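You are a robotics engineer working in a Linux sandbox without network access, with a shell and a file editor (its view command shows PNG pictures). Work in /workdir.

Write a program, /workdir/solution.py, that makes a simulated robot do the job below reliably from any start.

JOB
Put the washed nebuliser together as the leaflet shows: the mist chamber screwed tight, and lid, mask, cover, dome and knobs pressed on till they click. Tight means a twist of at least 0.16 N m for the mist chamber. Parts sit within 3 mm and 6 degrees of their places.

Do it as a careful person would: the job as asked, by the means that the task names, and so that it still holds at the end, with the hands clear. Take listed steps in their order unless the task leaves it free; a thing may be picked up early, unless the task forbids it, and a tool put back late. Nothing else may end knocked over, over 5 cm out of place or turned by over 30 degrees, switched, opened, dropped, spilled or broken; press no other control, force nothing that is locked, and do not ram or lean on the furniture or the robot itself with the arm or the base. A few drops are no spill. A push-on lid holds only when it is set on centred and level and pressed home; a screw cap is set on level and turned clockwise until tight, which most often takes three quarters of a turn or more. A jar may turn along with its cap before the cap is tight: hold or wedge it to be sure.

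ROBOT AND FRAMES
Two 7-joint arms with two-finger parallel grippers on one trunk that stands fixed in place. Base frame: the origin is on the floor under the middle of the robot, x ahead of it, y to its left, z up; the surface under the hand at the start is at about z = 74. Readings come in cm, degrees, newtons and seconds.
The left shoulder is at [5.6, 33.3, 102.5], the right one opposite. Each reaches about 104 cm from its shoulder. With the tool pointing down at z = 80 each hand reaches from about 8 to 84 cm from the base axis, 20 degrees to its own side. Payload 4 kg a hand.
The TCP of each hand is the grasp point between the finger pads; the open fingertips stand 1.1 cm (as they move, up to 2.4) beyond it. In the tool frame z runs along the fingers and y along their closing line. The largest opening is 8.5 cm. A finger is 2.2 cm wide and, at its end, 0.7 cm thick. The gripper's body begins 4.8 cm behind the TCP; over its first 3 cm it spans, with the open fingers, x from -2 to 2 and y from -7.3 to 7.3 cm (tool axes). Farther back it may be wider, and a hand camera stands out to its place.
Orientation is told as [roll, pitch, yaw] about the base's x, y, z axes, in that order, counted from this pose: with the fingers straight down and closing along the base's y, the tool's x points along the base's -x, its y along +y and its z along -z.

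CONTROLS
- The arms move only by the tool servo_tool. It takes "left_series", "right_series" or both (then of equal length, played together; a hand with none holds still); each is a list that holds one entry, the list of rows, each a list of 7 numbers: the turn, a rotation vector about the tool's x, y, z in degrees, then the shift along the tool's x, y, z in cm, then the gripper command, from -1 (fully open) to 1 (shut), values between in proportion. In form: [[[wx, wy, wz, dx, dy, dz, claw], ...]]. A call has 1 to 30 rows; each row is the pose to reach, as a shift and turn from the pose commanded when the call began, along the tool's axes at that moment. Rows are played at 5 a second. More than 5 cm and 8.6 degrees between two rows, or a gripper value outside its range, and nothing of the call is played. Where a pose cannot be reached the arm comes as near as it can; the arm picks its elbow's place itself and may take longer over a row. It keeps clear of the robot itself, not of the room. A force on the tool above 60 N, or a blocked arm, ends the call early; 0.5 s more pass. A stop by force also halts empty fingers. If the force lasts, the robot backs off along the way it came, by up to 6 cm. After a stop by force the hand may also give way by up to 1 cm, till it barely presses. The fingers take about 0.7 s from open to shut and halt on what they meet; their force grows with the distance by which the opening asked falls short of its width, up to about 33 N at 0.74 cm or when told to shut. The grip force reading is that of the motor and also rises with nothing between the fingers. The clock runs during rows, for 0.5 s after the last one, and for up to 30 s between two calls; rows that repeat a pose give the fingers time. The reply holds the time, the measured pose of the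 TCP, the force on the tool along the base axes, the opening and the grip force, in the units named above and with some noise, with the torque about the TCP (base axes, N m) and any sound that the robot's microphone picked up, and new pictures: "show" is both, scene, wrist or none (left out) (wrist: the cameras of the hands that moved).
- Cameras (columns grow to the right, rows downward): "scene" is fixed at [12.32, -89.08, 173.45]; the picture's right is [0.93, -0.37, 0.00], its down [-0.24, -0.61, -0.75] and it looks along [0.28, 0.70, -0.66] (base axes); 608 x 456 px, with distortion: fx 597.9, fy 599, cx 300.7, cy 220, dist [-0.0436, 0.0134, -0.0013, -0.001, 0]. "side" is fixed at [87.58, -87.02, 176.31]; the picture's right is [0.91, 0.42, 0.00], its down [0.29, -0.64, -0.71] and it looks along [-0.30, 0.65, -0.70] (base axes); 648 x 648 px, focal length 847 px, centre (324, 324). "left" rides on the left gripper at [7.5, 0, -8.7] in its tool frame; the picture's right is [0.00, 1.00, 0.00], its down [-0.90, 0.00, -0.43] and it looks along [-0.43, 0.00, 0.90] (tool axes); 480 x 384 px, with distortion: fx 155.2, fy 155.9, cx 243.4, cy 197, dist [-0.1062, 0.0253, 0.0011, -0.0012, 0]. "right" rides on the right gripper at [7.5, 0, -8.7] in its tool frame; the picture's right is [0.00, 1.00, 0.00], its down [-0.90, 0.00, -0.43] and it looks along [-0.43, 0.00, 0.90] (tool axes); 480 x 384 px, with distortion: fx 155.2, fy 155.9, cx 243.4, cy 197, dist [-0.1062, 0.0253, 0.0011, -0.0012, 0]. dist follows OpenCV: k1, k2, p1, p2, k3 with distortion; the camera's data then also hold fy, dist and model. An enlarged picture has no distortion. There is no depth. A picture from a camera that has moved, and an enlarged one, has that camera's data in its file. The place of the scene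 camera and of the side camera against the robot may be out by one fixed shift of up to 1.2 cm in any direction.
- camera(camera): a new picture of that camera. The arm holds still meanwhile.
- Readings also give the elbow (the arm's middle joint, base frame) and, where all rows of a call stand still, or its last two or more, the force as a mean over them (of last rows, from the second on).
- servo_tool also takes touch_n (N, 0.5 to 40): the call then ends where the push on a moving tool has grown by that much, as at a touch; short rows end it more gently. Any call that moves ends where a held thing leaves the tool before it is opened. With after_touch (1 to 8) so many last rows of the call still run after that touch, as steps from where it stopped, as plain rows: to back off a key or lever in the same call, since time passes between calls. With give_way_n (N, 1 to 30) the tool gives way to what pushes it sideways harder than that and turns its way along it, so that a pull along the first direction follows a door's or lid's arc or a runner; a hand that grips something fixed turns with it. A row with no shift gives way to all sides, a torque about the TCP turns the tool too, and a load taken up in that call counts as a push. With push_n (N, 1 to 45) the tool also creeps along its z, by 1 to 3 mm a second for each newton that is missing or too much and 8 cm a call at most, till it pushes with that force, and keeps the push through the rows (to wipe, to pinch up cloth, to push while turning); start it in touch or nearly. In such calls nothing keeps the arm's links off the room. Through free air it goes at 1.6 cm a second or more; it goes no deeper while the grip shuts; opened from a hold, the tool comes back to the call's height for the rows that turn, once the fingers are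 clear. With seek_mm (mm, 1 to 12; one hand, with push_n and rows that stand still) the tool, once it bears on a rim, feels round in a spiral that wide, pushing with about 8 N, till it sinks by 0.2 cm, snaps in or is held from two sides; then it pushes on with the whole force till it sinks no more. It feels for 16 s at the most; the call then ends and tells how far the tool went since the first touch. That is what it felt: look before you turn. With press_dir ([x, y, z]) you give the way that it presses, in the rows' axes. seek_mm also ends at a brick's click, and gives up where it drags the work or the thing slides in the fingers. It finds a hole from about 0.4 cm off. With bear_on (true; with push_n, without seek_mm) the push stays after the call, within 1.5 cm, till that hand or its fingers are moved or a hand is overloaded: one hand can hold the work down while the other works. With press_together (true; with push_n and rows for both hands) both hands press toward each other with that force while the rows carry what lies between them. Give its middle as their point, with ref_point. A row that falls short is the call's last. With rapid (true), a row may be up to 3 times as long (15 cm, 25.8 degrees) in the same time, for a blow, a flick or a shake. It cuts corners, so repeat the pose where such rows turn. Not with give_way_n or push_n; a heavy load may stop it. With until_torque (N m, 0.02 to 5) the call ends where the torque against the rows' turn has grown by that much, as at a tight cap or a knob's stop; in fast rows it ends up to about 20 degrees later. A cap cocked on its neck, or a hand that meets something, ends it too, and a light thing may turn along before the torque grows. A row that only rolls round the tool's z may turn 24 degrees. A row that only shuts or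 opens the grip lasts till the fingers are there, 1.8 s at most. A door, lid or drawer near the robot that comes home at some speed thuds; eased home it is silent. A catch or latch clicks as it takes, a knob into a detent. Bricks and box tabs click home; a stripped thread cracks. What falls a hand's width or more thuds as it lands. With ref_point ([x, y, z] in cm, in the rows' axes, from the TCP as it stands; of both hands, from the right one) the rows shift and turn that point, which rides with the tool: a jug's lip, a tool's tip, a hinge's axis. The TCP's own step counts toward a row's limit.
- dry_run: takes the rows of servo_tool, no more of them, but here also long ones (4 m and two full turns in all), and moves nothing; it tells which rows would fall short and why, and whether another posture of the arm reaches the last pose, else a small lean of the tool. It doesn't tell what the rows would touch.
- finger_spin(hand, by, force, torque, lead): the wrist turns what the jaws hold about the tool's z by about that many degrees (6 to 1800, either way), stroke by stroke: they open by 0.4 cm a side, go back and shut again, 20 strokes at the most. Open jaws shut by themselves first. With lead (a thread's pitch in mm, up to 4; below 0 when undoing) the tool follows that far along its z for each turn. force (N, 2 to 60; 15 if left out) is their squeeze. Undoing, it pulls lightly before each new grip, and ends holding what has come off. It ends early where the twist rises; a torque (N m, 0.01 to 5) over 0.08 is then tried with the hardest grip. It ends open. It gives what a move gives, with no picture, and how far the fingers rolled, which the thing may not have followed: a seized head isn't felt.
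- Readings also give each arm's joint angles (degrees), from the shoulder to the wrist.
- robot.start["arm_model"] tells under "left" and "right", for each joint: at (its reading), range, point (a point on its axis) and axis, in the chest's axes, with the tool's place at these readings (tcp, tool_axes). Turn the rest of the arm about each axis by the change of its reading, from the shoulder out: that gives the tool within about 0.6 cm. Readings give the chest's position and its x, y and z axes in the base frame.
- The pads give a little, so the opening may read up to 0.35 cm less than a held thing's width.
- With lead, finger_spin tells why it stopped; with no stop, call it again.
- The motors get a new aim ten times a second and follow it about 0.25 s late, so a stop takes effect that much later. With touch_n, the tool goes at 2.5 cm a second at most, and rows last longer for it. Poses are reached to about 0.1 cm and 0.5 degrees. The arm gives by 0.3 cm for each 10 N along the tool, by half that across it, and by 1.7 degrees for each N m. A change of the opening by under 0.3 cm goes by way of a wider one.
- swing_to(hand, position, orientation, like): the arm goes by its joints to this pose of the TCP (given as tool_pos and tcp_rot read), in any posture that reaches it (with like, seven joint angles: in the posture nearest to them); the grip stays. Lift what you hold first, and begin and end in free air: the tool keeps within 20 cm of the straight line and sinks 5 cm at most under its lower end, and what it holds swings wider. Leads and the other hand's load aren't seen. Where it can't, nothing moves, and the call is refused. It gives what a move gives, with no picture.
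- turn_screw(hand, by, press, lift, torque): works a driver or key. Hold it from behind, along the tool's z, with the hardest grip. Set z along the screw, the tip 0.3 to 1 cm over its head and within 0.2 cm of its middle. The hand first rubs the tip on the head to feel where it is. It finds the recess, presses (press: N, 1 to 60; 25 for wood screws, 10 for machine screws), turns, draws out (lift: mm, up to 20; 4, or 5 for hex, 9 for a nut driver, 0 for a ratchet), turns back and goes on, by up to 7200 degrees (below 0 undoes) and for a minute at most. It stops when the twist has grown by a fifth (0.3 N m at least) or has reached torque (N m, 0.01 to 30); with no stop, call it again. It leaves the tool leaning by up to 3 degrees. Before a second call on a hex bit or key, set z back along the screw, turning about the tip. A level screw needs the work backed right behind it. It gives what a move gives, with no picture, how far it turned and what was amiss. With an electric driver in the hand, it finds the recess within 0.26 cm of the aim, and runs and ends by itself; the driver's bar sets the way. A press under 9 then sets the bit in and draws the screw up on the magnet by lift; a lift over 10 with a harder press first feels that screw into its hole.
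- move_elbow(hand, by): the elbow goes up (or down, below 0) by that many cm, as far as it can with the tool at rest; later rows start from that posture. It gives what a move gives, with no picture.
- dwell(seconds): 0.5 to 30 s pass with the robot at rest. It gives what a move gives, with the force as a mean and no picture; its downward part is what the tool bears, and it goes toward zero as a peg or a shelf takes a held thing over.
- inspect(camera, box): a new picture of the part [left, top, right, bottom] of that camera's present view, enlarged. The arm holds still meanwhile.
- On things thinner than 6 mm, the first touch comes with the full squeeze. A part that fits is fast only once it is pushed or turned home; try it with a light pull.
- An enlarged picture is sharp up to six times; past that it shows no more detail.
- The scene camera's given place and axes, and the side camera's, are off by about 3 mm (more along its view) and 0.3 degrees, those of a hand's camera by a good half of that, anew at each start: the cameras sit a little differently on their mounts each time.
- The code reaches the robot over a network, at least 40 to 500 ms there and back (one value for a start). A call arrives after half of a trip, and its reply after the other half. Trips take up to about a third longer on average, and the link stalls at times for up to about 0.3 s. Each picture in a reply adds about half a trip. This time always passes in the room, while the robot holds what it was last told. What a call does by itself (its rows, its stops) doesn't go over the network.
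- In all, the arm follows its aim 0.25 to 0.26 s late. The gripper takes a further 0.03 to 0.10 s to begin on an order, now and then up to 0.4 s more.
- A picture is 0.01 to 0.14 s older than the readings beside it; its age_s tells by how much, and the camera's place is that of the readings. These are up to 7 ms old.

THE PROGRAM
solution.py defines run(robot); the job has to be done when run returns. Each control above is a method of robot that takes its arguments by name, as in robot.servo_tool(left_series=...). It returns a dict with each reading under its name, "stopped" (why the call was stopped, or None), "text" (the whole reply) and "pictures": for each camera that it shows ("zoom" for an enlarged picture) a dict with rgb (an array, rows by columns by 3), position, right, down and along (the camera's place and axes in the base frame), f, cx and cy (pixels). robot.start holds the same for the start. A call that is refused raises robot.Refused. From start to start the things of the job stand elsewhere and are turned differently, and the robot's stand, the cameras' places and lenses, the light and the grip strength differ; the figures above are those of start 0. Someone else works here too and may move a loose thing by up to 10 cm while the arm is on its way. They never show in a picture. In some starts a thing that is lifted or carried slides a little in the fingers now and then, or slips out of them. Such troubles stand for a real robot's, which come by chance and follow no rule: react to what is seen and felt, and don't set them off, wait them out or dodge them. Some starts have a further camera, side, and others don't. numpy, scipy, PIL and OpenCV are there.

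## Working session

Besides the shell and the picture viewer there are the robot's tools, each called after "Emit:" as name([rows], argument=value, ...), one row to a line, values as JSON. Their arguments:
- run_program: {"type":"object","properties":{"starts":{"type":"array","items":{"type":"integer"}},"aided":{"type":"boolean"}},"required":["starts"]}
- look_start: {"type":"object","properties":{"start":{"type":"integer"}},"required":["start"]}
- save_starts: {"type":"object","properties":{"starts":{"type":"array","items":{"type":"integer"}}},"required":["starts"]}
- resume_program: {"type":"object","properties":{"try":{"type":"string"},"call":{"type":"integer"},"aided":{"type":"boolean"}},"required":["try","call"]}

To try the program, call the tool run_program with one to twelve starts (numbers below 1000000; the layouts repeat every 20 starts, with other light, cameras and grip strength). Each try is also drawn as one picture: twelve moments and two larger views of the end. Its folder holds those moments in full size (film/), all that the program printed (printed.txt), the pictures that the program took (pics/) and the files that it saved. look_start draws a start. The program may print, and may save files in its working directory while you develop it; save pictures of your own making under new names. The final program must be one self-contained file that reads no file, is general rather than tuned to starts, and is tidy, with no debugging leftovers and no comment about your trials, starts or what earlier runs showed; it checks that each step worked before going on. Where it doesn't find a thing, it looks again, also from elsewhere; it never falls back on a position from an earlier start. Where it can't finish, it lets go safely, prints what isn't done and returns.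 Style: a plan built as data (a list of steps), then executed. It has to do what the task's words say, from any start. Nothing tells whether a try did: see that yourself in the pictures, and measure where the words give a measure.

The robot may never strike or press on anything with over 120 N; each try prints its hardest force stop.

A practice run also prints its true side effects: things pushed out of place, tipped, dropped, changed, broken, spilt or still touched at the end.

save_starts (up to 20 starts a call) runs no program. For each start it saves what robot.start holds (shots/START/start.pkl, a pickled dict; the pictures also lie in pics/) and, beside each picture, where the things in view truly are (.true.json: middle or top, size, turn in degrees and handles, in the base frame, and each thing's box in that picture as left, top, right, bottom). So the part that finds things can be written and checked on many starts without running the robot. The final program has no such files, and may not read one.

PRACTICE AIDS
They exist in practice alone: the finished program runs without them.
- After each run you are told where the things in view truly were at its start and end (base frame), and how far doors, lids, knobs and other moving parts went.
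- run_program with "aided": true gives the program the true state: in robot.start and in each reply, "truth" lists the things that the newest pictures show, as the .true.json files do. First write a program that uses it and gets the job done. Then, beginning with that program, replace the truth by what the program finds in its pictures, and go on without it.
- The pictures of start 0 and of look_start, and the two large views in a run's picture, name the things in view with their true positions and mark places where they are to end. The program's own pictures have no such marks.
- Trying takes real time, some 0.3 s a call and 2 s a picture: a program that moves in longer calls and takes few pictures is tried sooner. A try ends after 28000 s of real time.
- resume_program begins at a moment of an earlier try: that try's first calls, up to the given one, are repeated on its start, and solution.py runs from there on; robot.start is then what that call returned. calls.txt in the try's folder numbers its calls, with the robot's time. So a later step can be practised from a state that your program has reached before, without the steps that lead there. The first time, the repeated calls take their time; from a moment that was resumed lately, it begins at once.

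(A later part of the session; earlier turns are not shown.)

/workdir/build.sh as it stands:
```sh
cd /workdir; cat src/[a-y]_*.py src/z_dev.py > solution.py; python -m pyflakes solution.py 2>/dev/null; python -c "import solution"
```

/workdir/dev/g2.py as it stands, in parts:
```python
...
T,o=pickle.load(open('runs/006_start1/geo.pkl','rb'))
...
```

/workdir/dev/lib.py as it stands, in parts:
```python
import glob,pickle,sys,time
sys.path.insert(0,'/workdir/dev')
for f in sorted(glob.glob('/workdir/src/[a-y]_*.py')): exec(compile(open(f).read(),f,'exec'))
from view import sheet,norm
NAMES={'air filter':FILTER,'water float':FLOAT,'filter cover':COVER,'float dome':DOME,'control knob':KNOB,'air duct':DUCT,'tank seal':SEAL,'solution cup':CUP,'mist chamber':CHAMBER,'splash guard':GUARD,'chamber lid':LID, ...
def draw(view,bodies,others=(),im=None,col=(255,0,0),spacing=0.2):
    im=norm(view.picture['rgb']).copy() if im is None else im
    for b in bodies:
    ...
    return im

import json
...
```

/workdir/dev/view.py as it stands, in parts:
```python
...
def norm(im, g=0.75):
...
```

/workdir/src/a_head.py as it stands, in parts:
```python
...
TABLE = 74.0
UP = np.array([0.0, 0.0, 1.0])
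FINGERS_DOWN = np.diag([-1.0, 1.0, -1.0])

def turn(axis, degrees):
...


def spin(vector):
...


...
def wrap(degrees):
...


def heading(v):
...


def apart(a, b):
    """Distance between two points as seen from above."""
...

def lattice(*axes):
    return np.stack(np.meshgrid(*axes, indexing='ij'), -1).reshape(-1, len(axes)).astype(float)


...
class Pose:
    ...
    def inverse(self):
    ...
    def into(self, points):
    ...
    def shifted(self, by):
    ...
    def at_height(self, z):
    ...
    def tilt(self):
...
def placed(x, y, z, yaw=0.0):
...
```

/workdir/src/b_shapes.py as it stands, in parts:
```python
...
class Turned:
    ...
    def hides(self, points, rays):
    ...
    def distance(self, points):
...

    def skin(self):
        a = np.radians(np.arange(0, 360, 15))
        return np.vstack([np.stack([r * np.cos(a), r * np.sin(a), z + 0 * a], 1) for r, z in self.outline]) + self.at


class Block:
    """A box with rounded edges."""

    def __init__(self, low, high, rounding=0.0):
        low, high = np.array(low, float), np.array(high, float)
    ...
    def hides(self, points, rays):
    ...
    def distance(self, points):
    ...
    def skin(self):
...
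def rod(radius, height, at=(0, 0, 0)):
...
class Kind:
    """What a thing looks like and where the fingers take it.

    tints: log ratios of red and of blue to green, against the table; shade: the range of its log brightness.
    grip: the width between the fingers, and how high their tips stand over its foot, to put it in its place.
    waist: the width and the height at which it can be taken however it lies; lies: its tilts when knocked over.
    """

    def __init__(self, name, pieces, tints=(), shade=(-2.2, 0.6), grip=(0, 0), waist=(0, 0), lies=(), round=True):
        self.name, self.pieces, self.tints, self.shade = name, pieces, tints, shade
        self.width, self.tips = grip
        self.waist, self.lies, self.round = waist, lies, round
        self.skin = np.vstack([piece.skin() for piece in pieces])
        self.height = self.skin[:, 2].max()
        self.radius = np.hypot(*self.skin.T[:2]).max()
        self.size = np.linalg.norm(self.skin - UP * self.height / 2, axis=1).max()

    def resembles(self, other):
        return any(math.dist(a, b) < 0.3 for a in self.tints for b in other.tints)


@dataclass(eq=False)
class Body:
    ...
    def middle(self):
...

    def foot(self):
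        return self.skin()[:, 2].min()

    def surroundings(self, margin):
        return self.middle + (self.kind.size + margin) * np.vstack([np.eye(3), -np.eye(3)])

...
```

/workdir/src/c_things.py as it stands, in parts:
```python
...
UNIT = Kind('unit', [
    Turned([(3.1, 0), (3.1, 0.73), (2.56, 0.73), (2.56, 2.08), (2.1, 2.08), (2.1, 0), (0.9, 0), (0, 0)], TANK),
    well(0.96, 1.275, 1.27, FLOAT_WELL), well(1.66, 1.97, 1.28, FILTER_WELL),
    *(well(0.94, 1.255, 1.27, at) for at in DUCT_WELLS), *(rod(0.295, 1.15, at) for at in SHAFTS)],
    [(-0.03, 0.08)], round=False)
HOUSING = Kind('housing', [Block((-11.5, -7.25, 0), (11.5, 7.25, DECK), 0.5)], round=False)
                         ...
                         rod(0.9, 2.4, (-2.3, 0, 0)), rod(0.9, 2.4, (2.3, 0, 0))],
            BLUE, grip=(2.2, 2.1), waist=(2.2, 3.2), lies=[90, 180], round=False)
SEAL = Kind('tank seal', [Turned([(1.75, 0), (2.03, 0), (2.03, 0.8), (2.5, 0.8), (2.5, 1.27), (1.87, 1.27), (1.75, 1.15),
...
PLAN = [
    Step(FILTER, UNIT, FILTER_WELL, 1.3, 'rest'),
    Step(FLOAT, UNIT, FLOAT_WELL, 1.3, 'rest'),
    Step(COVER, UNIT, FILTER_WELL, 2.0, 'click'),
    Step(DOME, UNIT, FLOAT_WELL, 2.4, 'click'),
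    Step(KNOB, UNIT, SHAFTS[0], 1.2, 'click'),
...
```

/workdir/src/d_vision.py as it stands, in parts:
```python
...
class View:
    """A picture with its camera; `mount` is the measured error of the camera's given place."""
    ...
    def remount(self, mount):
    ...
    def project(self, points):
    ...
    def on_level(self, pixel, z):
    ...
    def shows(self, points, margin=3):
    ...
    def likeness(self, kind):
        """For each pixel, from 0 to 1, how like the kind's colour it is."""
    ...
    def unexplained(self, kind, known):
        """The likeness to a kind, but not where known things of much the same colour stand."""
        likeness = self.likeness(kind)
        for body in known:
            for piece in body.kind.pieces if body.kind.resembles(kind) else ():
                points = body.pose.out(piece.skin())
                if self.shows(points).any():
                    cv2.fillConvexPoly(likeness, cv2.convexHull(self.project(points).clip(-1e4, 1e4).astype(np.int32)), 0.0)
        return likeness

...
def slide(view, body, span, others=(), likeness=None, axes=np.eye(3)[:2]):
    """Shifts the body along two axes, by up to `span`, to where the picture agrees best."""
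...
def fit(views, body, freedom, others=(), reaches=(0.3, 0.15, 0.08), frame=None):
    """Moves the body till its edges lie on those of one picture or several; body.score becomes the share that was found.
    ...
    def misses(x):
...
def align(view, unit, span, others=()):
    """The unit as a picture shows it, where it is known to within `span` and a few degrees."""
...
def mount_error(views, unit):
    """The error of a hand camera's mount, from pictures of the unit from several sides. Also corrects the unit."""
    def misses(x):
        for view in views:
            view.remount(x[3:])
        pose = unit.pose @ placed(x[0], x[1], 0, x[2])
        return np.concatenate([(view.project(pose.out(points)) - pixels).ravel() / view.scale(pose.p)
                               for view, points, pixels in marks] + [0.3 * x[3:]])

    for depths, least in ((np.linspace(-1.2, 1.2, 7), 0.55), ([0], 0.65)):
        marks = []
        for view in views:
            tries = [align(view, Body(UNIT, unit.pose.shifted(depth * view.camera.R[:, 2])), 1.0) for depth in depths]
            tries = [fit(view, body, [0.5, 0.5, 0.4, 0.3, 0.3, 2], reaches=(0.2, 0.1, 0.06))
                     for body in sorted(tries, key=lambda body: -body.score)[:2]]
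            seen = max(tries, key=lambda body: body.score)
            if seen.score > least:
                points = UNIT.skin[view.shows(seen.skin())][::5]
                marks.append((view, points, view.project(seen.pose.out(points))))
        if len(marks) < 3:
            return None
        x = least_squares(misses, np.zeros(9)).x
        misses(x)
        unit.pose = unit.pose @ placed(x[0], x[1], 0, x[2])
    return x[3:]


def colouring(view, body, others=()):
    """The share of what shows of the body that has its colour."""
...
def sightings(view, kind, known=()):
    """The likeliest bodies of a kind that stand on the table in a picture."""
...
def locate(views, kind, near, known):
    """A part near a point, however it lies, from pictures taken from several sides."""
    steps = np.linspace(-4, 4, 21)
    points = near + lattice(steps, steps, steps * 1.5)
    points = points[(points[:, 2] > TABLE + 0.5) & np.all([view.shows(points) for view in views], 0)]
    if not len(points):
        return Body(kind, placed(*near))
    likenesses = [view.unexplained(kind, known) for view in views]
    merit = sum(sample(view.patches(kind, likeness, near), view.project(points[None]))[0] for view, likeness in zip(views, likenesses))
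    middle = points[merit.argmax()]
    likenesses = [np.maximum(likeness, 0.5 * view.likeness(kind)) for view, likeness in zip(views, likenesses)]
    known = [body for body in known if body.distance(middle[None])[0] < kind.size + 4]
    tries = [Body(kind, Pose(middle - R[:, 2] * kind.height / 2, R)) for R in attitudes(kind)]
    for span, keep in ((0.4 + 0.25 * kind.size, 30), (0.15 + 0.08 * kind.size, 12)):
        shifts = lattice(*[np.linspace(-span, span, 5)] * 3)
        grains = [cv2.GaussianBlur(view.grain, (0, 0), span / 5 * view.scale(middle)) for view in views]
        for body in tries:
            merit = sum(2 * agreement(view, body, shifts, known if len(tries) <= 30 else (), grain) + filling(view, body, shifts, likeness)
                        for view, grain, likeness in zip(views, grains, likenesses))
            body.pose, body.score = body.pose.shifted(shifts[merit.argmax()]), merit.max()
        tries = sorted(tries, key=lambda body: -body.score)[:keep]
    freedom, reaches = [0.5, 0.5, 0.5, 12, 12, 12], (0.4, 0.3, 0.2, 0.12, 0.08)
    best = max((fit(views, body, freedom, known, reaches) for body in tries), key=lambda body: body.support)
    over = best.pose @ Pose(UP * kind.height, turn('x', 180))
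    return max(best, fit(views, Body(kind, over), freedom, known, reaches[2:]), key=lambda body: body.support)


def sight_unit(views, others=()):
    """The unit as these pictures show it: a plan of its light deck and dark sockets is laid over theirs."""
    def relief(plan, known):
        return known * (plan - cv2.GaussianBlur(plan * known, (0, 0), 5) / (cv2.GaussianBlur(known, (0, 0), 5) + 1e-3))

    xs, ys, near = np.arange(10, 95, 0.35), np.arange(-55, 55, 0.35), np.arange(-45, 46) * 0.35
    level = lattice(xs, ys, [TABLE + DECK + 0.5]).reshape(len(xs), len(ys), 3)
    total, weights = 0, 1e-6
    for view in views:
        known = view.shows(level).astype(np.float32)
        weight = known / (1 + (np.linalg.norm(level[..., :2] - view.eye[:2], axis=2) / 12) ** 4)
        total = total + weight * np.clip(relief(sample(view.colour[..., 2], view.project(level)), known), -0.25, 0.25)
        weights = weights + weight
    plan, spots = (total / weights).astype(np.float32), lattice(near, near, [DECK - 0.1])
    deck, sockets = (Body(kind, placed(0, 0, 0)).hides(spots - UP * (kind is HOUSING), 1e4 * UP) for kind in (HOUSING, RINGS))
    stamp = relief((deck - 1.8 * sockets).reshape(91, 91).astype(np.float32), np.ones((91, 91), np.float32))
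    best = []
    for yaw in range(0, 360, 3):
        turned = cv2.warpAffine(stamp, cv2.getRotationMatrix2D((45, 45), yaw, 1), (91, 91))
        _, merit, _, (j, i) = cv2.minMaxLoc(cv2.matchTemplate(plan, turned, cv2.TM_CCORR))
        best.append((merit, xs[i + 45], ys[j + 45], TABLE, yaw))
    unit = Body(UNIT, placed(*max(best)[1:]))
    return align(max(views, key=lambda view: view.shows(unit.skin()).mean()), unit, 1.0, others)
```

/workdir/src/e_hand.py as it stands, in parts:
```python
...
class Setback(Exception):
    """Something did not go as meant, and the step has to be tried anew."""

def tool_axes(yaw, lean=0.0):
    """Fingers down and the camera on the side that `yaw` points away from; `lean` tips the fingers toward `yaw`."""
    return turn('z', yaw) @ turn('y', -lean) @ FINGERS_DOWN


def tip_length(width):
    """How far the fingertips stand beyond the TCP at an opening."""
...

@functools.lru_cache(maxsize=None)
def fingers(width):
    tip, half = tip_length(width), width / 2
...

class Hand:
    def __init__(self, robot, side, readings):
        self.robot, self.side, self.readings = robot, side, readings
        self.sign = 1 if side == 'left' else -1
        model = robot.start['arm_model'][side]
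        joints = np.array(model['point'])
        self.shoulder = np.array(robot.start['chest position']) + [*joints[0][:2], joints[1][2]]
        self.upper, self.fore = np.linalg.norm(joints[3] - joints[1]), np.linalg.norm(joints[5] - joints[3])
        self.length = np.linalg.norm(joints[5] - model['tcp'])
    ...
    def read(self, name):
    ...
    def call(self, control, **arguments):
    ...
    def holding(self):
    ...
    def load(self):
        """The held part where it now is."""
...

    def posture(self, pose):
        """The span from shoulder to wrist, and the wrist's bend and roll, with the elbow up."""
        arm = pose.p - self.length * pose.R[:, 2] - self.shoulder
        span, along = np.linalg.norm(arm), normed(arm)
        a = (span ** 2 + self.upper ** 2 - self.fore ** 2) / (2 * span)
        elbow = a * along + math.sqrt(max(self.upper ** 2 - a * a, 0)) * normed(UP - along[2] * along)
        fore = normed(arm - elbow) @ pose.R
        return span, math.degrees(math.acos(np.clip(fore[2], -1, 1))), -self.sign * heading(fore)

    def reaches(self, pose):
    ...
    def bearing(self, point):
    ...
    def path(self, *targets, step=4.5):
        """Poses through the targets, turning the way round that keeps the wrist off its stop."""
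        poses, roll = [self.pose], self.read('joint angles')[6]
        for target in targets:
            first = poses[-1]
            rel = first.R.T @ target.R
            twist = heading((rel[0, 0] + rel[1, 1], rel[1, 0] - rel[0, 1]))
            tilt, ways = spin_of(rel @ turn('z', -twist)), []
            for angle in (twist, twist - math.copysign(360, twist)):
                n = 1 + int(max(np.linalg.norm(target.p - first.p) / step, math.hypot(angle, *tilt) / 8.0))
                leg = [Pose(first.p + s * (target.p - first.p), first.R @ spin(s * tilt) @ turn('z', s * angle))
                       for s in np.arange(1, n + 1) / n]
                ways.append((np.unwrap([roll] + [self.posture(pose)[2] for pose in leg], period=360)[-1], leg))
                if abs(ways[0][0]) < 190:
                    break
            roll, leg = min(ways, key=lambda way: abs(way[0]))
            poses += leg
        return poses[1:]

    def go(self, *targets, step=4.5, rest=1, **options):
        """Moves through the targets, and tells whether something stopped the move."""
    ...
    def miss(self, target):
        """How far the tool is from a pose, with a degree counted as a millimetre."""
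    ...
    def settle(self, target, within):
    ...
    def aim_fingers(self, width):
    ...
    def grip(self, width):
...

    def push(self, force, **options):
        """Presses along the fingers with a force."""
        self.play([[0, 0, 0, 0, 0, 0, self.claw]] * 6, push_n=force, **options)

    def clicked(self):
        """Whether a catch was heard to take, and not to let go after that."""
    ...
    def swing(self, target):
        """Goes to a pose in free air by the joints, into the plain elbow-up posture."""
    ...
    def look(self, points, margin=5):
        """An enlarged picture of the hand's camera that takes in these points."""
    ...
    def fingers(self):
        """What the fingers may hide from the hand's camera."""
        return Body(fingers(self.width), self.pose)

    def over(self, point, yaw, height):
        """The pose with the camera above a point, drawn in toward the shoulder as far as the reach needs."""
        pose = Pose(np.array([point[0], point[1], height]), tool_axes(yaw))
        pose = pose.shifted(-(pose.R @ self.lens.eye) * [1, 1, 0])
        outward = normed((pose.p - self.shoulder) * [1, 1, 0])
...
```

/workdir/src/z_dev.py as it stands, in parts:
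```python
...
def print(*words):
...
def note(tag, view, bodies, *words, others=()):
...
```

```bash
cd /workdir && cat > dev/pick.py <<'E'
exec(open('/workdir/dev/lib.py').read())
from multiprocessing import Pool
cv2.setNumThreads(1)
KN={k.name:k for k in list(NAMES.values())+[UNIT,HOUSING]}
def one(d):
    out=[]; rs=np.random.RandomState(1)
    L=pickle.load(open(d+'/notes.pkl','rb')); log=open(d+'/log.txt').read()
    for i,(tag,picture,cp,cR,bodies,others,truth) in enumerate(L):
        if tag!='pick' or not truth: continue
        line=[l for l in log.split('\n') if l.startswith(f'#[{i+1}] pick')][0]
        kind=KN[' '.join(line.split()[2:4])]
        v=View(picture); v.camera=Pose(cp,cR); v.eye=cp
        c=v.on_level(v.size/2,TABLE+kind.height/2)
        ts=[t for t in truth if NAMES.get(t['name']) is kind and apart(t['centre'],c)<2.5]
        t=ts[0] if ts else None
        prior=placed(*(np.array(t['centre'][:2] if t else c[:2])+rs.uniform(-.6,.6,2)),TABLE,(t['yaw']+rs.uniform(-4,4)) if t else 0)
        seen=slide(v,Body(kind,prior),1.2,(),v.likeness(kind))
        fit(v,seen,[.4,.4,0,0,0,10*(not kind.round)])
        out.append((d[-11:],i+1,kind.name,t is not None,seen.score,colouring(v,seen),apart(seen.middle,t['centre']) if t else 0))
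    return out
with Pool(2) as p: R=sum(p.map(one,sorted(glob.glob('/workdir/runs/01[3-6]*'))[:-1],1),[])
for k in NAMES.values():
    a=np.array([r[4:] for r in R if r[2]==k.name and r[3]])
    print(k.name.ljust(13),len(a),'score',np.sort(a[:,0])[:3],'col',np.sort(a[:,1])[:3],'err',np.sort(a[:,2])[-3:])
for r in R:
    if not r[3]: print(r[:3],np.array(r[4:6]))
E
OMP_NUM_THREADS=1 python dev/pick.py
```

```text
multiprocessing.pool.RemoteTraceback: 
"""
Traceback (most recent call last):
  File "/workdir/dev/pick.py", line 7, in one
    L=pickle.load(open(d+'/notes.pkl','rb')); log=open(d+'/log.txt').read()
                  ~~~~^^^^^^^^^^^^^^^^^^^^^
FileNotFoundError: [Errno 2] No such file or directory: '/workdir/runs/016_start12/notes.pkl'
"""

The above exception was the direct cause of the following exception:

Traceback (most recent call last):
  File "/workdir/dev/pick.py", line 21, in <module>
    with Pool(2) as p: R=sum(p.map(one,sorted(glob.glob('/workdir/runs/01[3-6]*'))[:-1],1),[])
                             ~~~~~^^^^^^^^^^^^^^^^^^^^^^^^^^^^^^^^^^^^^^^^^^^^^^^^^^^^^^^^
FileNotFoundError: [Errno 2] No such file or directory: '/workdir/runs/016_start12/notes.pkl'
```

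```bash
cd /workdir && sed -i "s#runs/01\[3-6\]\*'))\[:-1\]#runs/01[3-5]*'))#" dev/pick.py && OMP_NUM_THREADS=1 python dev/pick.py
```

```text
air filter    13 score [0.82 0.83 0.85] col [0.31 0.4  0.43] err [0.09 0.09 0.13]
water float   13 score [0.89 0.9  0.9 ] col [0.87 0.89 0.9 ] err [0.08 0.1  0.11]
filter cover  15 score [0.83 0.86 0.89] col [0.56 0.69 0.7 ] err [0.09 0.09 0.13]
float dome    13 score [0.75 0.89 0.89] col [0.75 0.75 0.76] err [0.1  0.13 0.15]
control knob  38 score [0.38 0.46 0.48] col [0.36 0.45 0.54] err [0.18 0.2  1.81]
air duct      12 score [0.73 0.73 0.75] col [0.82 0.84 0.85] err [0.12 0.15 0.2 ]
tank seal     12 score [0.94 0.94 0.95] col [0.84 0.86 0.87] err [0.17 0.19 0.2 ]
solution cup  13 score [0.89 0.89 0.89] col [0.49 0.52 0.53] err [0.16 0.17 0.19]
mist chamber  13 score [0.8  0.8  0.82] col [0.76 0.81 0.81] err [0.15 0.2  0.21]
splash guard  11 score [0.95 0.97 0.98] col [0.78 0.79 0.82] err [0.15 0.16 0.18]
chamber lid   11 score [0.91 0.93 0.94] col [0.84 0.85 0.87] err [0.17 0.18 0.23]
face mask     11 score [0.71 0.72 0.73] col [0.4  0.43 0.5 ] err [0.17 0.17 0.17]
('/013_start1', 1, 'air filter') [0.08 0.03]
('/013_start9', 17, 'control knob') [0.17 0.  ]
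('014_start14', 6, 'water float') [0.09 0.  ]
('/014_start7', 31, 'air duct') [0.08 0.  ]
('/014_start8', 1, 'air filter') [0.09 0.02]
```

```bash
cd /workdir && mkdir -p old && cp -r src old/src_ctx3 && git --version 2>/dev/null; rm src/f_job.py && cat > src/f_bench.py <<'E'


# ---------------------------------------------------------------- the bench

@dataclass(frozen=True)
class Grasp:
    hand: Hand
    pose: Pose
    width: float
    opening: float
    room: float
    merit: float


def righting(held, width):
    """The tool's pose over a level spot that sets a held part on it as upright as the hand's bulk allows."""
    up = held.pose.R[:, 2]
    ideal = np.clip(math.degrees(math.atan2(-up[0], -up[2])), -60, 40) * (abs(up[1]) < 0.7)
    lowest = np.vstack([held.skin(), fingers(width).skin])
    for lean in np.linspace(ideal, 0, 13):
        R = tool_axes(0, lean)
        floor = (lowest @ R[2]).min()
        if (BULK.skin @ R[2]).min() > floor + 0.8:
            break
    return Pose(-np.append(R[:2] @ held.middle, floor), R)


class Bench:
    """What is known to stand where, and the grasps that it leaves room for."""

    def __init__(self, hands):
        self.hands = hands
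        self.unit, self.loose, self.mounted = None, [], {}
        self.ground = self.area = None
        self.tried = []

    def bodies(self, *but):
        unit = [self.unit, Body(HOUSING, self.unit.pose)] if self.unit else []
        return [body for body in unit + self.loose + list(self.mounted.values()) if body not in but]

    def parts(self, kind):
        return [body for body in self.loose if body.kind is kind]

    def base_of(self, step):
        return next(body for body in self.bodies(*self.loose) if body.kind is step.onto)

    def seat_of(self, step):
        return self.base_of(step).pose @ placed(*step.seat)

    def move_unit(self, pose):
        for body in self.mounted.values():
            body.pose = pose @ self.unit.pose.inverse() @ body.pose
        self.unit.pose = pose

    def missing(self, kind):
        known = self.bodies() + [hand.held for hand in self.hands if hand.held]
        return sum(step.part is kind for step in PLAN) > sum(body.kind is kind for body in known)

    def admit(self, body):
        """Takes a sighting for a part, if one is missing and no other stands there."""
        rivals = self.loose + [other for other in self.mounted.values() if other.kind.tints == body.kind.tints]
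        if self.missing(body.kind) and all(other.distance(body.middle[None])[0] > 0.3 for other in rivals):
            self.loose.append(body)

    def take_stock(self, views, kinds, least):
        """Notes the parts that stand in these pictures and are missing so far."""
        housing = Body(HOUSING, self.unit.pose)
        found = [body for kind in kinds if self.missing(kind) for view in views for body in sightings(view, kind, self.bodies())]
        for body in sorted(found, key=lambda body: -body.score):
            if body.score > least and housing.distance(body.middle[None])[0] > 0:
                self.admit(body)

    def strike_off(self, view, hidden):
        """Forgets the parts that a picture shows to be gone from where they were."""
        for body in list(self.loose):
            others = hidden + self.bodies(body)
            plain = view.shows(body.skin()).all() and not any(other.hides(body.middle[None], view.eye)[0] for other in others)
            if plain and colouring(view, body, others) < 0.12:
                self.loose.remove(body)

    def mark_out(self):
        """Fixes the ground that the job's things take up, and the area between it and the robot."""
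        corners = [body.skin()[:, :2] for body in self.bodies()]
        self.ground = ConvexHull(np.vstack(corners)).equations
        self.area = ConvexHull(np.vstack(corners + [hand.shoulder[:2] for hand in self.hands])).equations

    def gaps(self, points):
        return np.min([body.distance(points) for body in self.bodies()], 0)

    def clearance(self, points, *but):
        """The least distance from these points to the things that are known."""
        least = 5.0
        for body in self.bodies(*but):
            near = points[np.linalg.norm(points - body.middle, axis=1) < body.kind.size + least]
            if len(near):
                least = min(least, body.distance(near).min())
        return least

    def spot_at(self, view, pixel, kind):
        """Where a part is that shows at a pixel, if it rests on what lies behind it."""
        ray = np.array([view.on_level(pixel, z) for z in np.arange(TABLE + 22, TABLE, -0.25)])
        behind = ray[np.argmax(np.append(self.gaps(ray)[:-1] < 0.1, True))]
        return view.on_level(pixel, behind[2] + 0.6 * kind.size)

    def free_spots(self, kind):
        """Places on the table among the known things where a part has room, the roomiest first."""
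        spots = lattice(np.arange(20, 80, 2.5), np.arange(-50, 50, 2.5), [TABLE + 1])
        spots = spots[outside(self.ground, spots) < -kind.radius]
        gaps = self.gaps(spots) - kind.radius
        order = np.argsort(-np.minimum(gaps, 7) + 0.03 * np.linalg.norm(spots - self.unit.pose.p, axis=1))
        return [spots[i] - UP for i in order if gaps[i] > 1.5]

    def grasps(self, hand, poses, width, rise, openings, *but):
        """Those of these poses that the hand reaches and has room at, best first; ones like those tried before come last."""
        grasps = []
        for pose in poses:
            if hand.reaches(pose) and hand.reaches(pose.shifted(rise * UP)):
                bulk = pose.out(BULK.skin)
                far_out = np.clip((outside(self.area, bulk) - 0.4 * (bulk[:, 2] - TABLE)).max(), 0, 25)
                free = min(self.clearance(bulk, *but), bulk[:, 2].min() - TABLE - 0.5, 2.0)
                for opening in np.minimum(width + np.array(openings), 8.5):
                    room = min(self.clearance(pose.out(np.vstack([fingers(width).skin, fingers(opening).skin])), *but), free)
                    if room > 0.3:
                        break
                repeats = sum(apart(pose.p, other.p) < 2 and np.trace(pose.R.T @ other.R) > 2.5 for other in self.tried)
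                merit = room - 0.08 * far_out - 0.3 * (opening < min(width + openings[0], 8.5)) - abs(hand.posture(pose)[2]) / 500
                if room > -0.15 and merit > -0.7:
                    grasps.append(Grasp(hand, pose, width, opening, room, merit - repeats))
        return sorted(grasps, key=lambda grasp: -grasp.merit)

    def upright_grasps(self, hand, kind, pose, rise, openings, *but):
        """Ways to hold a standing part from straight above and go up by `rise`."""
        yaws = heading(pose.R[:, 0]) + np.array([0, 180]) if not kind.round else range(0, 360, 15)
        poses = [Pose(pose.p + UP * (kind.tips + tip_length(kind.width)), tool_axes(yaw)) for yaw in yaws]
        return self.grasps(hand, poses, kind.width, rise, openings, *but)

    def placings(self, hand, step):
        seat = self.seat_of(step)
        under = [body for body in self.mounted.values() if apart(body.pose.p, seat.p) < 1]
        held = self.parts(step.part)
        return self.upright_grasps(hand, step.part, seat, step.entry + 3, [0.8], self.unit, *under, *held)

    def leaning_grasps(self, hand, body):
        """Ways to take a part however it lies."""
        frame, grasps = body.pose, []
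        if body.kind.round:
            frame = frame @ placed(0, 0, 0, heading((frame.R[2, 1], -frame.R[2, 0])))
        for height, closing, width in body.kind.handles:
            point, closing, poses = frame.out(height * UP), frame.R @ closing, []
            for lean, aside in lattice(range(-60, 41, 10), (-0.6, 0, 0.6)) if abs(closing[2]) < 0.55 else ():
                R = tool_axes(heading(closing) - 90, lean, math.degrees(math.asin(closing[2])))
                pose = Pose(point - R @ [aside, 0, tip_length(width) - 0.9], R)
                pose = pose.shifted(UP * max(body.foot() + 0.2 - pose.out(fingers(width).skin)[:, 2].min(), 0))
                x, _, z = pose.into(point)
                if abs(x) < 0.7 and z < tip_length(width) - 0.3 and body.distance(pose.out(fingers(width + 0.4).skin)).min() > 0:
                    poses.append(pose)
            grasps += self.grasps(hand, poses, width, 11, [2.0, 1.1], body)
        return grasps

    def setting_down(self, hand, held, width, step):
        """A way to set the held part down, as upright as it can be, where a hand can take it on to its place."""
        placers = [other for other in self.hands if self.placings(other, step)] or self.hands
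        tool, ways = righting(held, width), []
        for spot in self.free_spots(held.kind):
            if any(27 < other.posture(Pose(spot + 4 * UP, FINGERS_DOWN))[0] < 68 for other in placers):
                ways += self.grasps(hand, [placed(*spot, yaw) @ tool for yaw in range(0, 360, 20)], width, 11, [2.0])[:1]
                if ways and ways[-1].merit > min(1.2, tool.out(BULK.skin)[:, 2].min() - 0.9):
                    break
        return max(ways, key=lambda way: way.merit, default=None)

    def moving_grasp(self, body, step):
        """The grasp that best brings a part to stand where it is handy."""
        def worth(grasp):
            held = Body(body.kind, grasp.pose.inverse() @ body.pose)
            tool = righting(held, grasp.width)
            off_centre = abs(grasp.pose.into(grasp.pose.out(held.middle))[0])
            return (2 * min(grasp.merit, 1.0) - (tool @ held.pose).tilt() / 15 - 0.1 * off_centre
                    - (2 - abs(tool.R[2, 2]) - abs(grasp.pose.R[2, 2])))

        grasps = [grasp for hand in self.hands for grasp in self.leaning_grasps(hand, body)]
        for grasp in sorted(grasps, key=worth, reverse=True)[:12]:
            if self.setting_down(grasp.hand, Body(body.kind, grasp.pose.inverse() @ body.pose), grasp.width, step):
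                return grasp
        return None
E
cat > src/g_job.py <<'E'


# ---------------------------------------------------------------- the job

STATIONS = [(36, -48), (60, -48), (60, -24), (36, -24), (36, 0), (60, 0), (36, 44), (60, 44), (60, 22), (36, 22)]
MORE_STATIONS = [(72, 12), (72, -12), (72, 34), (72, -36), (24, 30), (24, -30), (24, 8), (48, 10), (48, -12),
                 (48, 33), (48, -36), (48, -62), (48, 58)]
LIKELY, SURE = 0.2, 0.3
ATTEMPTS = 12
TIGHT_TORQUE = 0.26


class Job:
    def __init__(self, robot):
        readings = dict(robot.start)
        self.hands = [Hand(robot, side, readings) for side in ('right', 'left')]
        self.active = self.hands[0]
        self.bench = Bench(self.hands)
        self.trail = {}
        self.doubt = dict.fromkeys((step.part for step in PLAN), 0)
        self.refusals = 0

    # ---- getting about

    def travel(self, hand, target):
        """Sends the other hand to rest, then goes up as far as needed, over to the target, and down to it."""
        if self.active is not hand:
            self.travel(self.active, self.active.rest)
            self.active = hand
        if hand.wound_up() and target is not hand.rest:
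            self.travel(hand, hand.rest)
            hand.swing(hand.rest)
        start, way = hand.pose, []
        if apart(start.p, target.p) > 1.5 or hand.miss(Pose(start.p, target.R)) > 1.0:
            for z in np.arange(TABLE + 14, TABLE + 36, 2.0):
                way = [start.at_height(max(z, start.p[2])), target.at_height(max(z, target.p[2]))]
                poses = hand.path(*way)[len(hand.path(way[0])) - 1:]
                if self.bench.clearance(np.vstack([pose.out(hand.skin()) for pose in poses])) > 2.0:
                    break
        if way and hand.go(*way) or hand.miss(target) > 0.6 and hand.go(target, step=2.0, touch_n=6):
            raise Setback('the hand met something on its way')
        if hand.miss(target) > 1.5 and target is not hand.rest:
            raise Setback('the hand fell short')

    def hover(self, hand, point, height, yaws=(90, 135, -90)):
        """Brings the hand's camera over a point."""
        poses = [hand.over(point, yaw * hand.sign, height) for yaw in yaws]
        pose = next((pose for pose in poses if hand.reaches(pose)), poses[0])
        while self.bench.clearance(pose.out(hand.skin())) < 3:
            pose = hand.over(point, heading(-pose.R[:, 0]), pose.p[2] + 1)
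        self.travel(hand, pose)

    def nearest_hand(self, point):
        return min(self.hands, key=lambda hand: apart(hand.shoulder, point) - 5 * (hand is self.active) - 99 * bool(hand.held))

    # ---- finding things

    def view_from_above(self, point):
        hand = self.nearest_hand(point)
        self.hover(hand, point, TABLE + 27)
        return hand.look(hand.pose.out(hand.lens.eye + [[-14, -25, 35], [20, 0, 35], [-14, 25, 35]]))

    def survey(self):
        """Finds the unit and the parts, and measures how the cameras sit on the hands."""
        for hand in self.hands:
            hand.grip(8.5)
            hand.swing(hand.rest)
        views = [(self.view_from_above(point), self.active) for point in STATIONS]
        self.bench.unit = sight_unit([view for view, _ in views])
        for hand in reversed(self.hands):
            self.calibrate(hand)
        for view, hand in views:
            view.remount(hand.mount)
        self.bench.take_stock([view for view, _ in views], self.doubt, LIKELY)
        note('survey', None, [], *[f'{b.kind.name.split()[1]} {b.score:.2f}' for b in self.bench.loose])
        self.bench.mark_out()

    def calibrate(self, hand):
        """Measures how the hand's camera sits on its mount, from the unit as seen from several sides."""
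        unit = self.bench.unit
        for _ in range(2):
            views = []
            for yaw, height in ((50, 19), (110, 22), (170, 16), (230, 19), (80, 16)):
                self.hover(hand, unit.pose.p, TABLE + height, [hand.sign * hand.bearing(unit.pose.p) + yaw])
                views.append(hand.look(unit.skin()))
                mount = mount_error(views, unit) if len(views) >= 3 else None
                if mount is not None:
                    hand.mount = mount
                    note('mount', None, [], len(views), mount)
                    return
            self.find_unit()
        raise Setback('the unit cannot be made out')

    def find_unit(self):
        """Finds the unit anew, with all that sits on it."""
        unit = self.bench.unit
        for offset in ((0, 0, 0), (0, 10, 0), (0, -10, 0), (-10, 0, 0), (10, 0, 0)):
            view = self.view_from_above(unit.pose.p + offset)
            carried = [Body(body.kind, unit.pose.inverse() @ body.pose) for body in self.bench.mounted.values()]
            seen = sight_unit([view], carried, [unit.pose])
            note('unit', view, [seen], round(seen.score, 2), seen.pose.p - unit.pose.p)
            if seen.score > 0.5:
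                self.bench.move_unit(seen.pose)
                return view
        raise Setback('the unit is not to be seen')

    def take_stock(self, view):
        self.bench.strike_off(view, self.active.obstructions())
        self.bench.take_stock([view], [kind for kind, doubt in self.doubt.items() if doubt < 2], SURE)

    def examine(self, kind, near):
        """A part near a point, however it lies, from close looks from three sides; None if it is not there."""
        hand, views = self.nearest_hand(near), []
        for angle in (90, 180, 270):
            self.hover(hand, near + 8.5 * turn('z', hand.bearing(near) + angle)[:, 0], near[2] + 15)
            views.append(hand.look(near + (kind.size + 3) * AROUND))
        known = self.bench.bodies()
        body = locate(views, kind, near, known)
        colour = np.mean([colouring(view, body, known) for view in views])
        for view in views: note('examine', view, [body], kind.name, round(body.score, 2), round(colour, 2), near, body.middle, round(body.pose.tilt()), others=known)
        if body.score < 0.5 or colour < 0.3:
            return None
        if body.pose.tilt() < 6 and abs(body.pose.p[2] - TABLE) < 0.5:
            body.pose = placed(*(body.middle[:2]), TABLE, heading(body.pose.R[:, 0]))
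        return body

    def search(self, kind):
        """Looks for a part along the way it went, then from station to station. One that may have fallen is examined closely."""
        bench, ruled_out = self.bench, []
        trail = self.trail.get(kind, [bench.unit.pose.p])
        for point in trail + sorted(STATIONS + MORE_STATIONS, key=lambda point: apart(point, trail[0])):
            view = self.view_from_above(point)
            self.take_stock(view)
            pixels = list(view.spots(kind, view.unexplained(kind, bench.bodies()), 3)) if self.doubt[kind] >= 2 else []
            spots = [bench.spot_at(view, pixel, kind) for pixel in pixels]
            note('search', view, bench.loose, kind.name, [b.middle for b in bench.parts(kind)], spots)
            for spot in spots:
                if bench.missing(kind) and outside(bench.area, spot) < 8 and all(apart(spot, other) > 2 for other in ruled_out):
                    ruled_out.append(spot)
                    body = self.examine(kind, spot)
                    if body:
                        bench.admit(body)
            if not bench.missing(kind) or bench.parts(kind):
                return
        self.doubt[kind] += 2
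        raise Setback('it is nowhere to be seen')

    def lose(self, body, why):
        """Gives up what was known of a part's place."""
        self.bench.loose.remove(body)
        self.trail[body.kind] = [body.middle]
        self.doubt[body.kind] += 1
        raise Setback(why)

    # ---- taking and moving parts

    def take(self, grasp, body):
        hand, kind = grasp.hand, body.kind
        self.bench.tried.append(grasp.pose)
        standoff = body.skin()[:, 2].max() + 2.5 - grasp.pose.out(fingers(grasp.width).skin)[:, 2].min()
        hand.aim_fingers(grasp.opening)
        self.travel(hand, grasp.pose.shifted(standoff * UP))
        view, hidden = hand.look(body.surroundings(1.5)), hand.obstructions() + self.bench.bodies(body)
        seen = slide(view, Body(kind, body.pose), 1.2, hidden, view.likeness(kind))
        fit(view, seen, [0.4, 0.4, 0, 0, 0, 10 * (not kind.round)], hidden)
        note('pick', view, [seen], kind.name, hand.side, round(seen.score, 2), seen.pose.p - body.pose.p, round(grasp.merit, 1), round(grasp.opening - grasp.width, 1), others=hidden)
        if seen.score < 0.52:
            self.lose(body, 'it is not where it was seen')
        target, body.pose = seen.pose @ body.pose.inverse() @ grasp.pose, seen.pose
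        hand.go(target.shifted((standoff - 1.5) * UP), step=1.5)
        if hand.go(target, step=0.8, touch_n=4) and hand.pose.p[2] > target.p[2] + 0.3:
            self.lose(body, 'a finger came down on something')
        hand.settle(target, 0.1)
        hand.grip(0)
        if not -0.6 < hand.width - grasp.width < 0.4:
            hand.grip(grasp.opening)
            self.lose(body, 'the fingers did not shut on it')
        self.bench.loose.remove(body)
        self.trail[kind] = [body.middle]
        hold = hand.pose.inverse() @ body.pose
        if kind.round and body.upright():
            hold = Pose(hold.p, hand.pose.R.T @ turn('z', heading(hand.pose.R[:, 1]) - 90))
        hand.held, hand.held_width = Body(kind, hold), hand.width
        view = hand.look(body.surroundings(0.8))
        seen = fit(view, hand.load(), [0.2, 0.2, 0, 0, 0, 2 * (not kind.round)], [hand.fingers()])
        note('grip', view, [seen], round(seen.score, 2), (seen.pose.p - hand.load().pose.p) @ hand.pose.R, others=[hand.fingers()])
        hand.held = Body(kind, hand.pose.inverse() @ seen.pose)

    def set_down(self, hand, step):
        way = self.bench.setting_down(hand, hand.held, hand.width, step)
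        if way is None:
            raise Setback('there is no room to set it down')
        self.travel(hand, way.pose.shifted(2.5 * UP))
        hand.go(way.pose.shifted(-1.5 * UP), step=0.3, rest=0, touch_n=2.5)
        part, hand.held = hand.load(), None
        note('down', None, [], part.middle, round(part.pose.tilt()), round(part.foot(), 2), round(way.merit, 1))
        hand.grip(way.opening)
        hand.go(hand.pose.shifted(UP * (part.kind.size + 4)), step=1.5)
        self.trail[part.kind] = [part.middle]
        if self.doubt[part.kind] < 2 and part.upright():
            self.bench.loose.append(Body(part.kind, placed(*part.pose.p[:2], TABLE, heading(part.pose.R[:, 0]))))
        else:
            self.doubt[part.kind] += 2

    def fetch(self, step):
        """Gets the step's part into a hand that can put it in its place, first standing it up or bringing it nearer if need be."""
        bench, kind = self.bench, step.part
        for _ in range(5):
            if not bench.parts(kind) or self.doubt[kind] >= 2 and bench.missing(kind):
                self.search(kind)
            ways = []
            for hand in self.hands:
                for placing in bench.placings(hand, step)[:1]:
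                    ways += [(min(grasp.merit, placing.merit, 0.8) - apart(hand.shoulder, body.middle) / 50, grasp, body)
                             for body in bench.parts(kind) if body.upright()
                             for grasp in bench.upright_grasps(hand, kind, body.pose, 11, [2.0, 1.1], body)[:1]]
            if ways:
                _, grasp, body = max(ways, key=lambda way: way[0])
                self.take(grasp, body)
                return grasp.hand
            body = bench.parts(kind)[0]
            grasp = bench.moving_grasp(body, step)
            if grasp is None:
                self.lose(body, 'no hand can get at it')
            self.take(grasp, body)
            self.set_down(grasp.hand, step)
        raise Setback('it does not come to stand within reach')

    # ---- putting parts in their places

    def measure_hold(self, hand):
        """Sees how the part sits between the fingers, where it may have slid."""
        part, tool, hidden = hand.load(), hand.pose, [hand.fingers()]
        view = hand.look(part.surroundings(0.8))
        pads = Pose(tool.out([0, 0, tip_length(hand.width) - 0.7]), tool.R)
        sunk = fit(view, hand.load(), [0.03, 0.05, 0.3, 0, 0, 0.5], hidden, frame=pads)
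        tries = [slide(view, Body(part.kind, pads @ Pose(np.zeros(3), turn('y', pitch)) @ pads.inverse() @ part.pose),
                       1.4, hidden, view.likeness(part.kind), tool.R.T[::2]) for pitch in range(-32, 33, 8)]
        turned = [fit(view, body, [0.4, 0.05, 0.4, 0, 5, 0.5], hidden, (0.3, 0.2, 0.12, 0.08), pads)
                  for body in sorted(tries, key=lambda body: -body.score)[:3]]
        best = max([sunk] + turned, key=lambda body: body.score + 0.15 * (body is sunk))
        note('hold', view, [best], part.kind.name, *[(round(b.score, 2), (b.pose.p - part.pose.p) @ tool.R, round(b.pose.tilt(), 1)) for b in (sunk, max(turned, key=lambda b: b.score))], 'SLID' * (best is not sunk), others=hidden)
        hand.held = Body(part.kind, tool.inverse() @ best.pose)
        if best.pose.tilt() > 8 or np.linalg.norm(best.pose.p - part.pose.p) > 0.8:
            self.refusals += 2
            raise Setback('it has slid in the fingers')

    def measure_base(self, view, step, hidden):
        """Sees exactly where the thing is that the step's part goes onto, and tells whether it is there at all."""
        bench, base = self.bench, self.bench.base_of(step)
        hidden = hidden + [body for body in bench.mounted.values() if body is not base]
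        freedom = [0.3, 0.3, 0, 0, 0, 0.5 * (base is bench.unit)]
        tries = [Body(base.kind, base.pose), slide(view, Body(base.kind, base.pose), 0.8, hidden)]
        seen = max((fit(view, body, freedom, hidden) for body in tries), key=lambda body: body.score)
        note('base', view, [seen], round(seen.score, 2), seen.pose.p - base.pose.p, others=hidden)
        if seen.score < 0.45:
            return False
        if base is bench.unit:
            bench.move_unit(seen.pose)
        base.pose = seen.pose
        return True

    def seated_pose(self, hand, step):
        """The tool's pose, near the present one, with the held part on its seat."""
        part, seat = hand.load().pose, self.bench.seat_of(step)
        level = spin(np.degrees(np.cross(part.R[:, 2], UP))) if part.tilt() > 1.5 else np.eye(3)
        twist = 0 if step.part.round else wrap(2 * (heading(seat.R[:, 0]) - heading(part.R[:, 0]))) / 2
        return Pose(seat.p, turn('z', twist) @ level @ part.R) @ hand.held.pose.inverse()

    def line_up(self, hand, step):
        """Carries the held part over its place; gives the tool's pose that seats it."""
        bench = self.bench
        placings = bench.placings(hand, step)
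        if not placings:
            self.refusals += 2
            raise Setback('this hand does not reach its place')
        self.travel(hand, placings[0].pose.shifted(UP * (step.entry + 2.8)))
        self.measure_hold(hand)
        bench.tried.append(placings[0].pose)
        view = hand.look(np.vstack([bench.base_of(step).skin(), Body(step.part, bench.seat_of(step)).surroundings(1.5)]))
        if not self.measure_base(view, step, hand.obstructions()):
            raise Setback('its place is not where it was')
        return self.seated_pose(hand, step)

    def let_in(self, hand, goal, step):
        """Lets the held part down into its place, feeling for the way in where it bears on a rim."""
        hand.go(goal.shifted(UP * (step.entry + 1.2)), step=1.0)
        above = goal.shifted(UP * (step.entry + 0.5))
        hand.go(above, step=0.5)
        hand.settle(above, 0.06)
        home = goal.p[2] + (0.75 if step.fixing == 'screw' else 0.35)
        hand.go(goal.shifted(-0.5 * UP), step=0.2, rest=0, touch_n=3)
        note('touch', None, [], 3, hand.pose.p - goal.p)
        if hand.pose.p[2] > home:
            hand.go(goal.at_height(hand.pose.p[2] + 0.1), rest=2)
            hand.go(goal.shifted(-0.5 * UP), step=0.15, rest=0, touch_n=7)
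            note('touch', None, [], 7, hand.pose.p - goal.p)
        for width in (2, 4):
            if hand.pose.p[2] > home:
                hand.push(9, seek_mm=width)
                note('seek', None, [], hand.pose.p - goal.p)
        if hand.pose.p[2] > home:
            self.refusals += 1
            raise Setback('it did not go in')

    def seat(self, hand, goal):
        """Presses a part lightly home, and lets go."""
        hand.push(6)
        hand.push(2)
        note('press', None, [], 2, hand.pose.p - goal.p, hand.heard)
        hand.release()

    def click(self, hand, goal):
        """Presses a part on till it clicks, and lets go."""
        held = hand.held
        for _ in range(3):
            for force in (12, 20, 30):
                hand.push(force)
                note('press', None, [], force, hand.pose.p - goal.p, hand.heard)
                if hand.clicked():
                    break
            else:
                break
            hand.push(2)
            hand.release()
            if hand.clicked():
                return
            hand.grip(0)
            hand.held = held
        self.refusals += 1
        raise Setback('it did not click')

    def screw(self, hand, goal):
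        """Screws a part tight, and lets go. One that sticks before it is down is taken off again."""
        hand.push(6)
        hand.push(2)
        held, hand.held = hand.held, None
        rolled = 0
        for _ in range(3):
            reply = hand.call('finger_spin', hand=hand.side, by=720, force=20, torque=TIGHT_TORQUE, lead=3)
            note('spin', None, [], reply['fingers rolled'], reply['stopped'], hand.pose.p - goal.p)
            rolled += abs(reply['fingers rolled'])
            if 'torque' in str(reply['stopped']):
                if rolled > 270:
                    return
                break
        hand.call('finger_spin', hand=hand.side, by=-720, force=30, lead=-3)
        hand.grip(0)
        hand.held = held
        self.refusals += 2
        raise Setback('it did not screw down tight')

    def confirm(self, hand, step):
        """Draws the hand back, and sees that the part sits in its place."""
        bench, kind = self.bench, step.part

        def seated(body):
            return np.linalg.norm(body.pose.p - bench.seat_of(step).p) < 0.28 and body.pose.tilt() < 5

        hand.go(hand.pose.shifted(UP * (kind.height - kind.tips + 4)), step=1.5)
        part = Body(kind, bench.seat_of(step))
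        view, hidden = hand.look(part.surroundings(1.0)), hand.obstructions() + bench.bodies()
        seen = fit(view, slide(view, part, 0.3, hidden), [0.2, 0.2, 0.15, 1, 1, 0], hidden)
        note('check', view, [seen], round(seen.score, 2), seen.pose.p - bench.seat_of(step).p, round(seen.pose.tilt(), 1), others=hidden)
        if seen.score < 0.45 or not seated(seen):
            there = colouring(view, seen, hidden) > 0.2
            self.find_unit()
            seen = self.examine(kind, Body(kind, bench.seat_of(step)).middle)
            if seen is None and not there or seen and (seen.pose.tilt() > 8 or np.linalg.norm(seen.pose.p - bench.seat_of(step).p) > 0.6):
                self.doubt[kind] += 2
                self.trail[kind] = [bench.seat_of(step).p]
                raise Setback('it does not sit in its place')
        bench.mounted[step] = Body(kind, bench.seat_of(step))

    # ---- carrying out the plan

    def recover(self, step):
        """After a setback: lifts the hand, looks about, and sets down a part that has to be taken anew."""
        hand = self.active
        if hand.held and not hand.holding():
            kind, hand.held = hand.held.kind, None
            first, last = self.trail[kind][0], hand.pose.p
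            self.trail[kind] = [(first + last) / 2, last, first]
            self.doubt[kind] += 2
        hand.go(hand.pose.at_height(max(hand.pose.p[2], min(hand.pose.p[2] + 6, TABLE + 27))), step=1.5)
        if not hand.held:
            hand.grip(8.5)
        self.take_stock(self.find_unit())
        if hand.held and self.refusals >= 2:
            self.doubt[hand.held.kind] += 2
            self.set_down(hand, step)
        self.refusals *= bool(hand.held)

    def complete(self, step):
        for attempt in range(ATTEMPTS):
            try:
                if attempt:
                    self.recover(step)
                hand = self.active if self.active.held else self.fetch(step)
                goal = self.line_up(hand, step)
                hand.heard = ''
                self.let_in(hand, goal, step)
                getattr(self, step.fixing)(hand, goal)
                self.confirm(hand, step)
                self.refusals = 0
                return True
            except Setback as setback:
                print(f'{step.part.name}: {setback}')
        return False

    def finish(self, step):
        """Sets down what is still held, and takes the hands out of the way."""
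        hand = self.active
        for _ in range(3):
            try:
                if hand.holding():
                    hand.go(hand.pose.shifted(4 * UP), step=1.5)
                    self.set_down(hand, step)
                hand.held = None
                return self.travel(hand, hand.rest)
            except Setback as setback:
                print(f'clearing the hands: {setback}')

    def begin(self):
        for _ in range(3):
            try:
                return self.survey() or True
            except Setback as setback:
                print(f'looking over the table: {setback}')
        return False


def run(robot):
    job = Job(robot)
    to_do = list(PLAN)
    if job.begin():
        while to_do and job.complete(to_do[0]):
            to_do.pop(0)
    job.finish(to_do[0] if to_do else None)
    print('Not done: ' + ', '.join(step.part.name for step in to_do) if to_do else 'The nebuliser is put together.')
E
python - <<'E'
import re
def sub(f,a,b,n=1):
    s=open(f).read(); assert a in s,(f,a); open(f,'w').write(s.replace(a,b) if n==0 else s.replace(a,b,n))
A,B,C,D,E_='src/a_head.py','src/b_shapes.py','src/c_things.py','src/d_vision.py','src/e_hand.py'
sub(A,"FINGERS_DOWN = np","AROUND = np.vstack([np.eye(3), -np.eye(3)])\nFINGERS_DOWN = np")
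sub(A,"def lattice(*axes):",'''def outside(hull, points):
    """How far points lie outside a convex outline as seen from above."""
    return (points[..., :2] @ hull[:, :2].T + hull[:, 2]).max(-1)


def lattice(*axes):''')
sub(B,"np.vstack([np.eye(3), -np.eye(3)])","AROUND")
sub(B,"    waist: the width and the height at which it can be taken however it lies; lies: its tilts when knocked over.","    waist: the width and the height at which it can be taken at right angles to that, however it lies.")
sub(B,"waist=(0, 0), lies=(), round=True","waist=(0, 0), round=True")
sub(B,"        self.waist, self.lies, self.round = waist, lies, round\n","        self.round = round\n")
sub(B,"axis=1).max()\n\n    def resembles","""axis=1).max()
        sides = [turn('z', angle) for angle in range(0, 360, 15 if round else 180)]
        self.handles = [(self.height / 2, end * UP, self.height) for end in (-1, 1)]
        self.handles += [(waist[1], R[:, 0], waist[0]) for R in sides]
        self.handles += [(self.tips + 0.7, R[:, 1], self.width) for R in sides if not round or self.width != waist[0]]

    def resembles""")
sub(B,"    def foot(self):","    def upright(self):\n        return self.pose.tilt() < 6\n\n    def foot(self):")
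s=open(C).read(); s=re.sub(r", lies=\[[^\]]*\]","",s); s=s.replace("waist=(2.2, 3.2)","waist=(6.8, 3.2)").replace("'rest')","'seat')"); open(C,'w').write(s)
sub(E_,'''def tool_axes(yaw, lean=0.0):''','''def tool_axes(yaw, lean=0.0, roll=0.0):''')
sub(E_,"turn('z', yaw) @ turn('y', -lean) @ FINGERS_DOWN","turn('z', yaw) @ turn('x', roll) @ turn('y', -lean) @ FINGERS_DOWN")
s=open(E_).read(); i=s.index("@functools.lru_cache(maxsize=None)\ndef gripper"); j=s.index("class Hand")
s=s[:i]+'''BULK = Kind('gripper body, camera and wrist', [
    Block((-2, -7.3, -7.8), (2, 7.3, -4.8)), Block((-7, -2.5, -17), (-4, 2.5, -9)), Block((5, -2.5, -13), (10, 2.5, -6.7)),
    Block((4, -4.5, -23), (9, 4.5, -16)), *(rod(4.5, 4, (0, 0, -11.8 - 4 * i)) for i in range(7))])


'''+s[j:]; open(E_,'w').write(s)
sub(E_,"    def posture(self, pose):",'''    def skin(self):
        """Points all over the hand and what it holds, in the tool's frame."""
        return np.vstack([BULK.skin, fingers(self.width).skin] + ([self.held.skin()] if self.held else []))

    def wound_up(self):
        angles = self.read('joint angles')
        return abs(angles[0]) > 135 or abs(angles[2]) > 120

    def posture(self, pose):''')
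sub(E_,"    def push(self, force",'''    def release(self):
        self.held = None
        self.grip(self.held_width + 0.9)

    def push(self, force''')
sub(E_,'''        """What the fingers may hide from the hand's camera."""
        return Body(fingers(self.width), self.pose)
''','''        return Body(fingers(self.width), self.pose)

    def obstructions(self):
        """What rides in front of the hand's camera."""
        return [self.fingers()] + ([self.load()] if self.held else [])
''')
sub(D,'''        likeness = self.likeness(kind)
        for body in known:''','''        kept = np.ones(self.colour.shape[:2], np.float32)
        for body in known:''')
sub(D,'''cv2.fillConvexPoly(likeness, cv2.convexHull(self.project(points).clip(-1e4, 1e4).astype(np.int32)), 0.0)
        return likeness''','''hull = cv2.convexHull(self.project(points).clip(-1e4, 1e4).astype(np.int32))
                    cv2.fillConvexPoly(kept, hull, 0.4 * (body.kind is UNIT))
        return kept * self.likeness(kind)''')
sub(D,'''    over = best.pose @ Pose(UP * kind.height, turn('x', 180))
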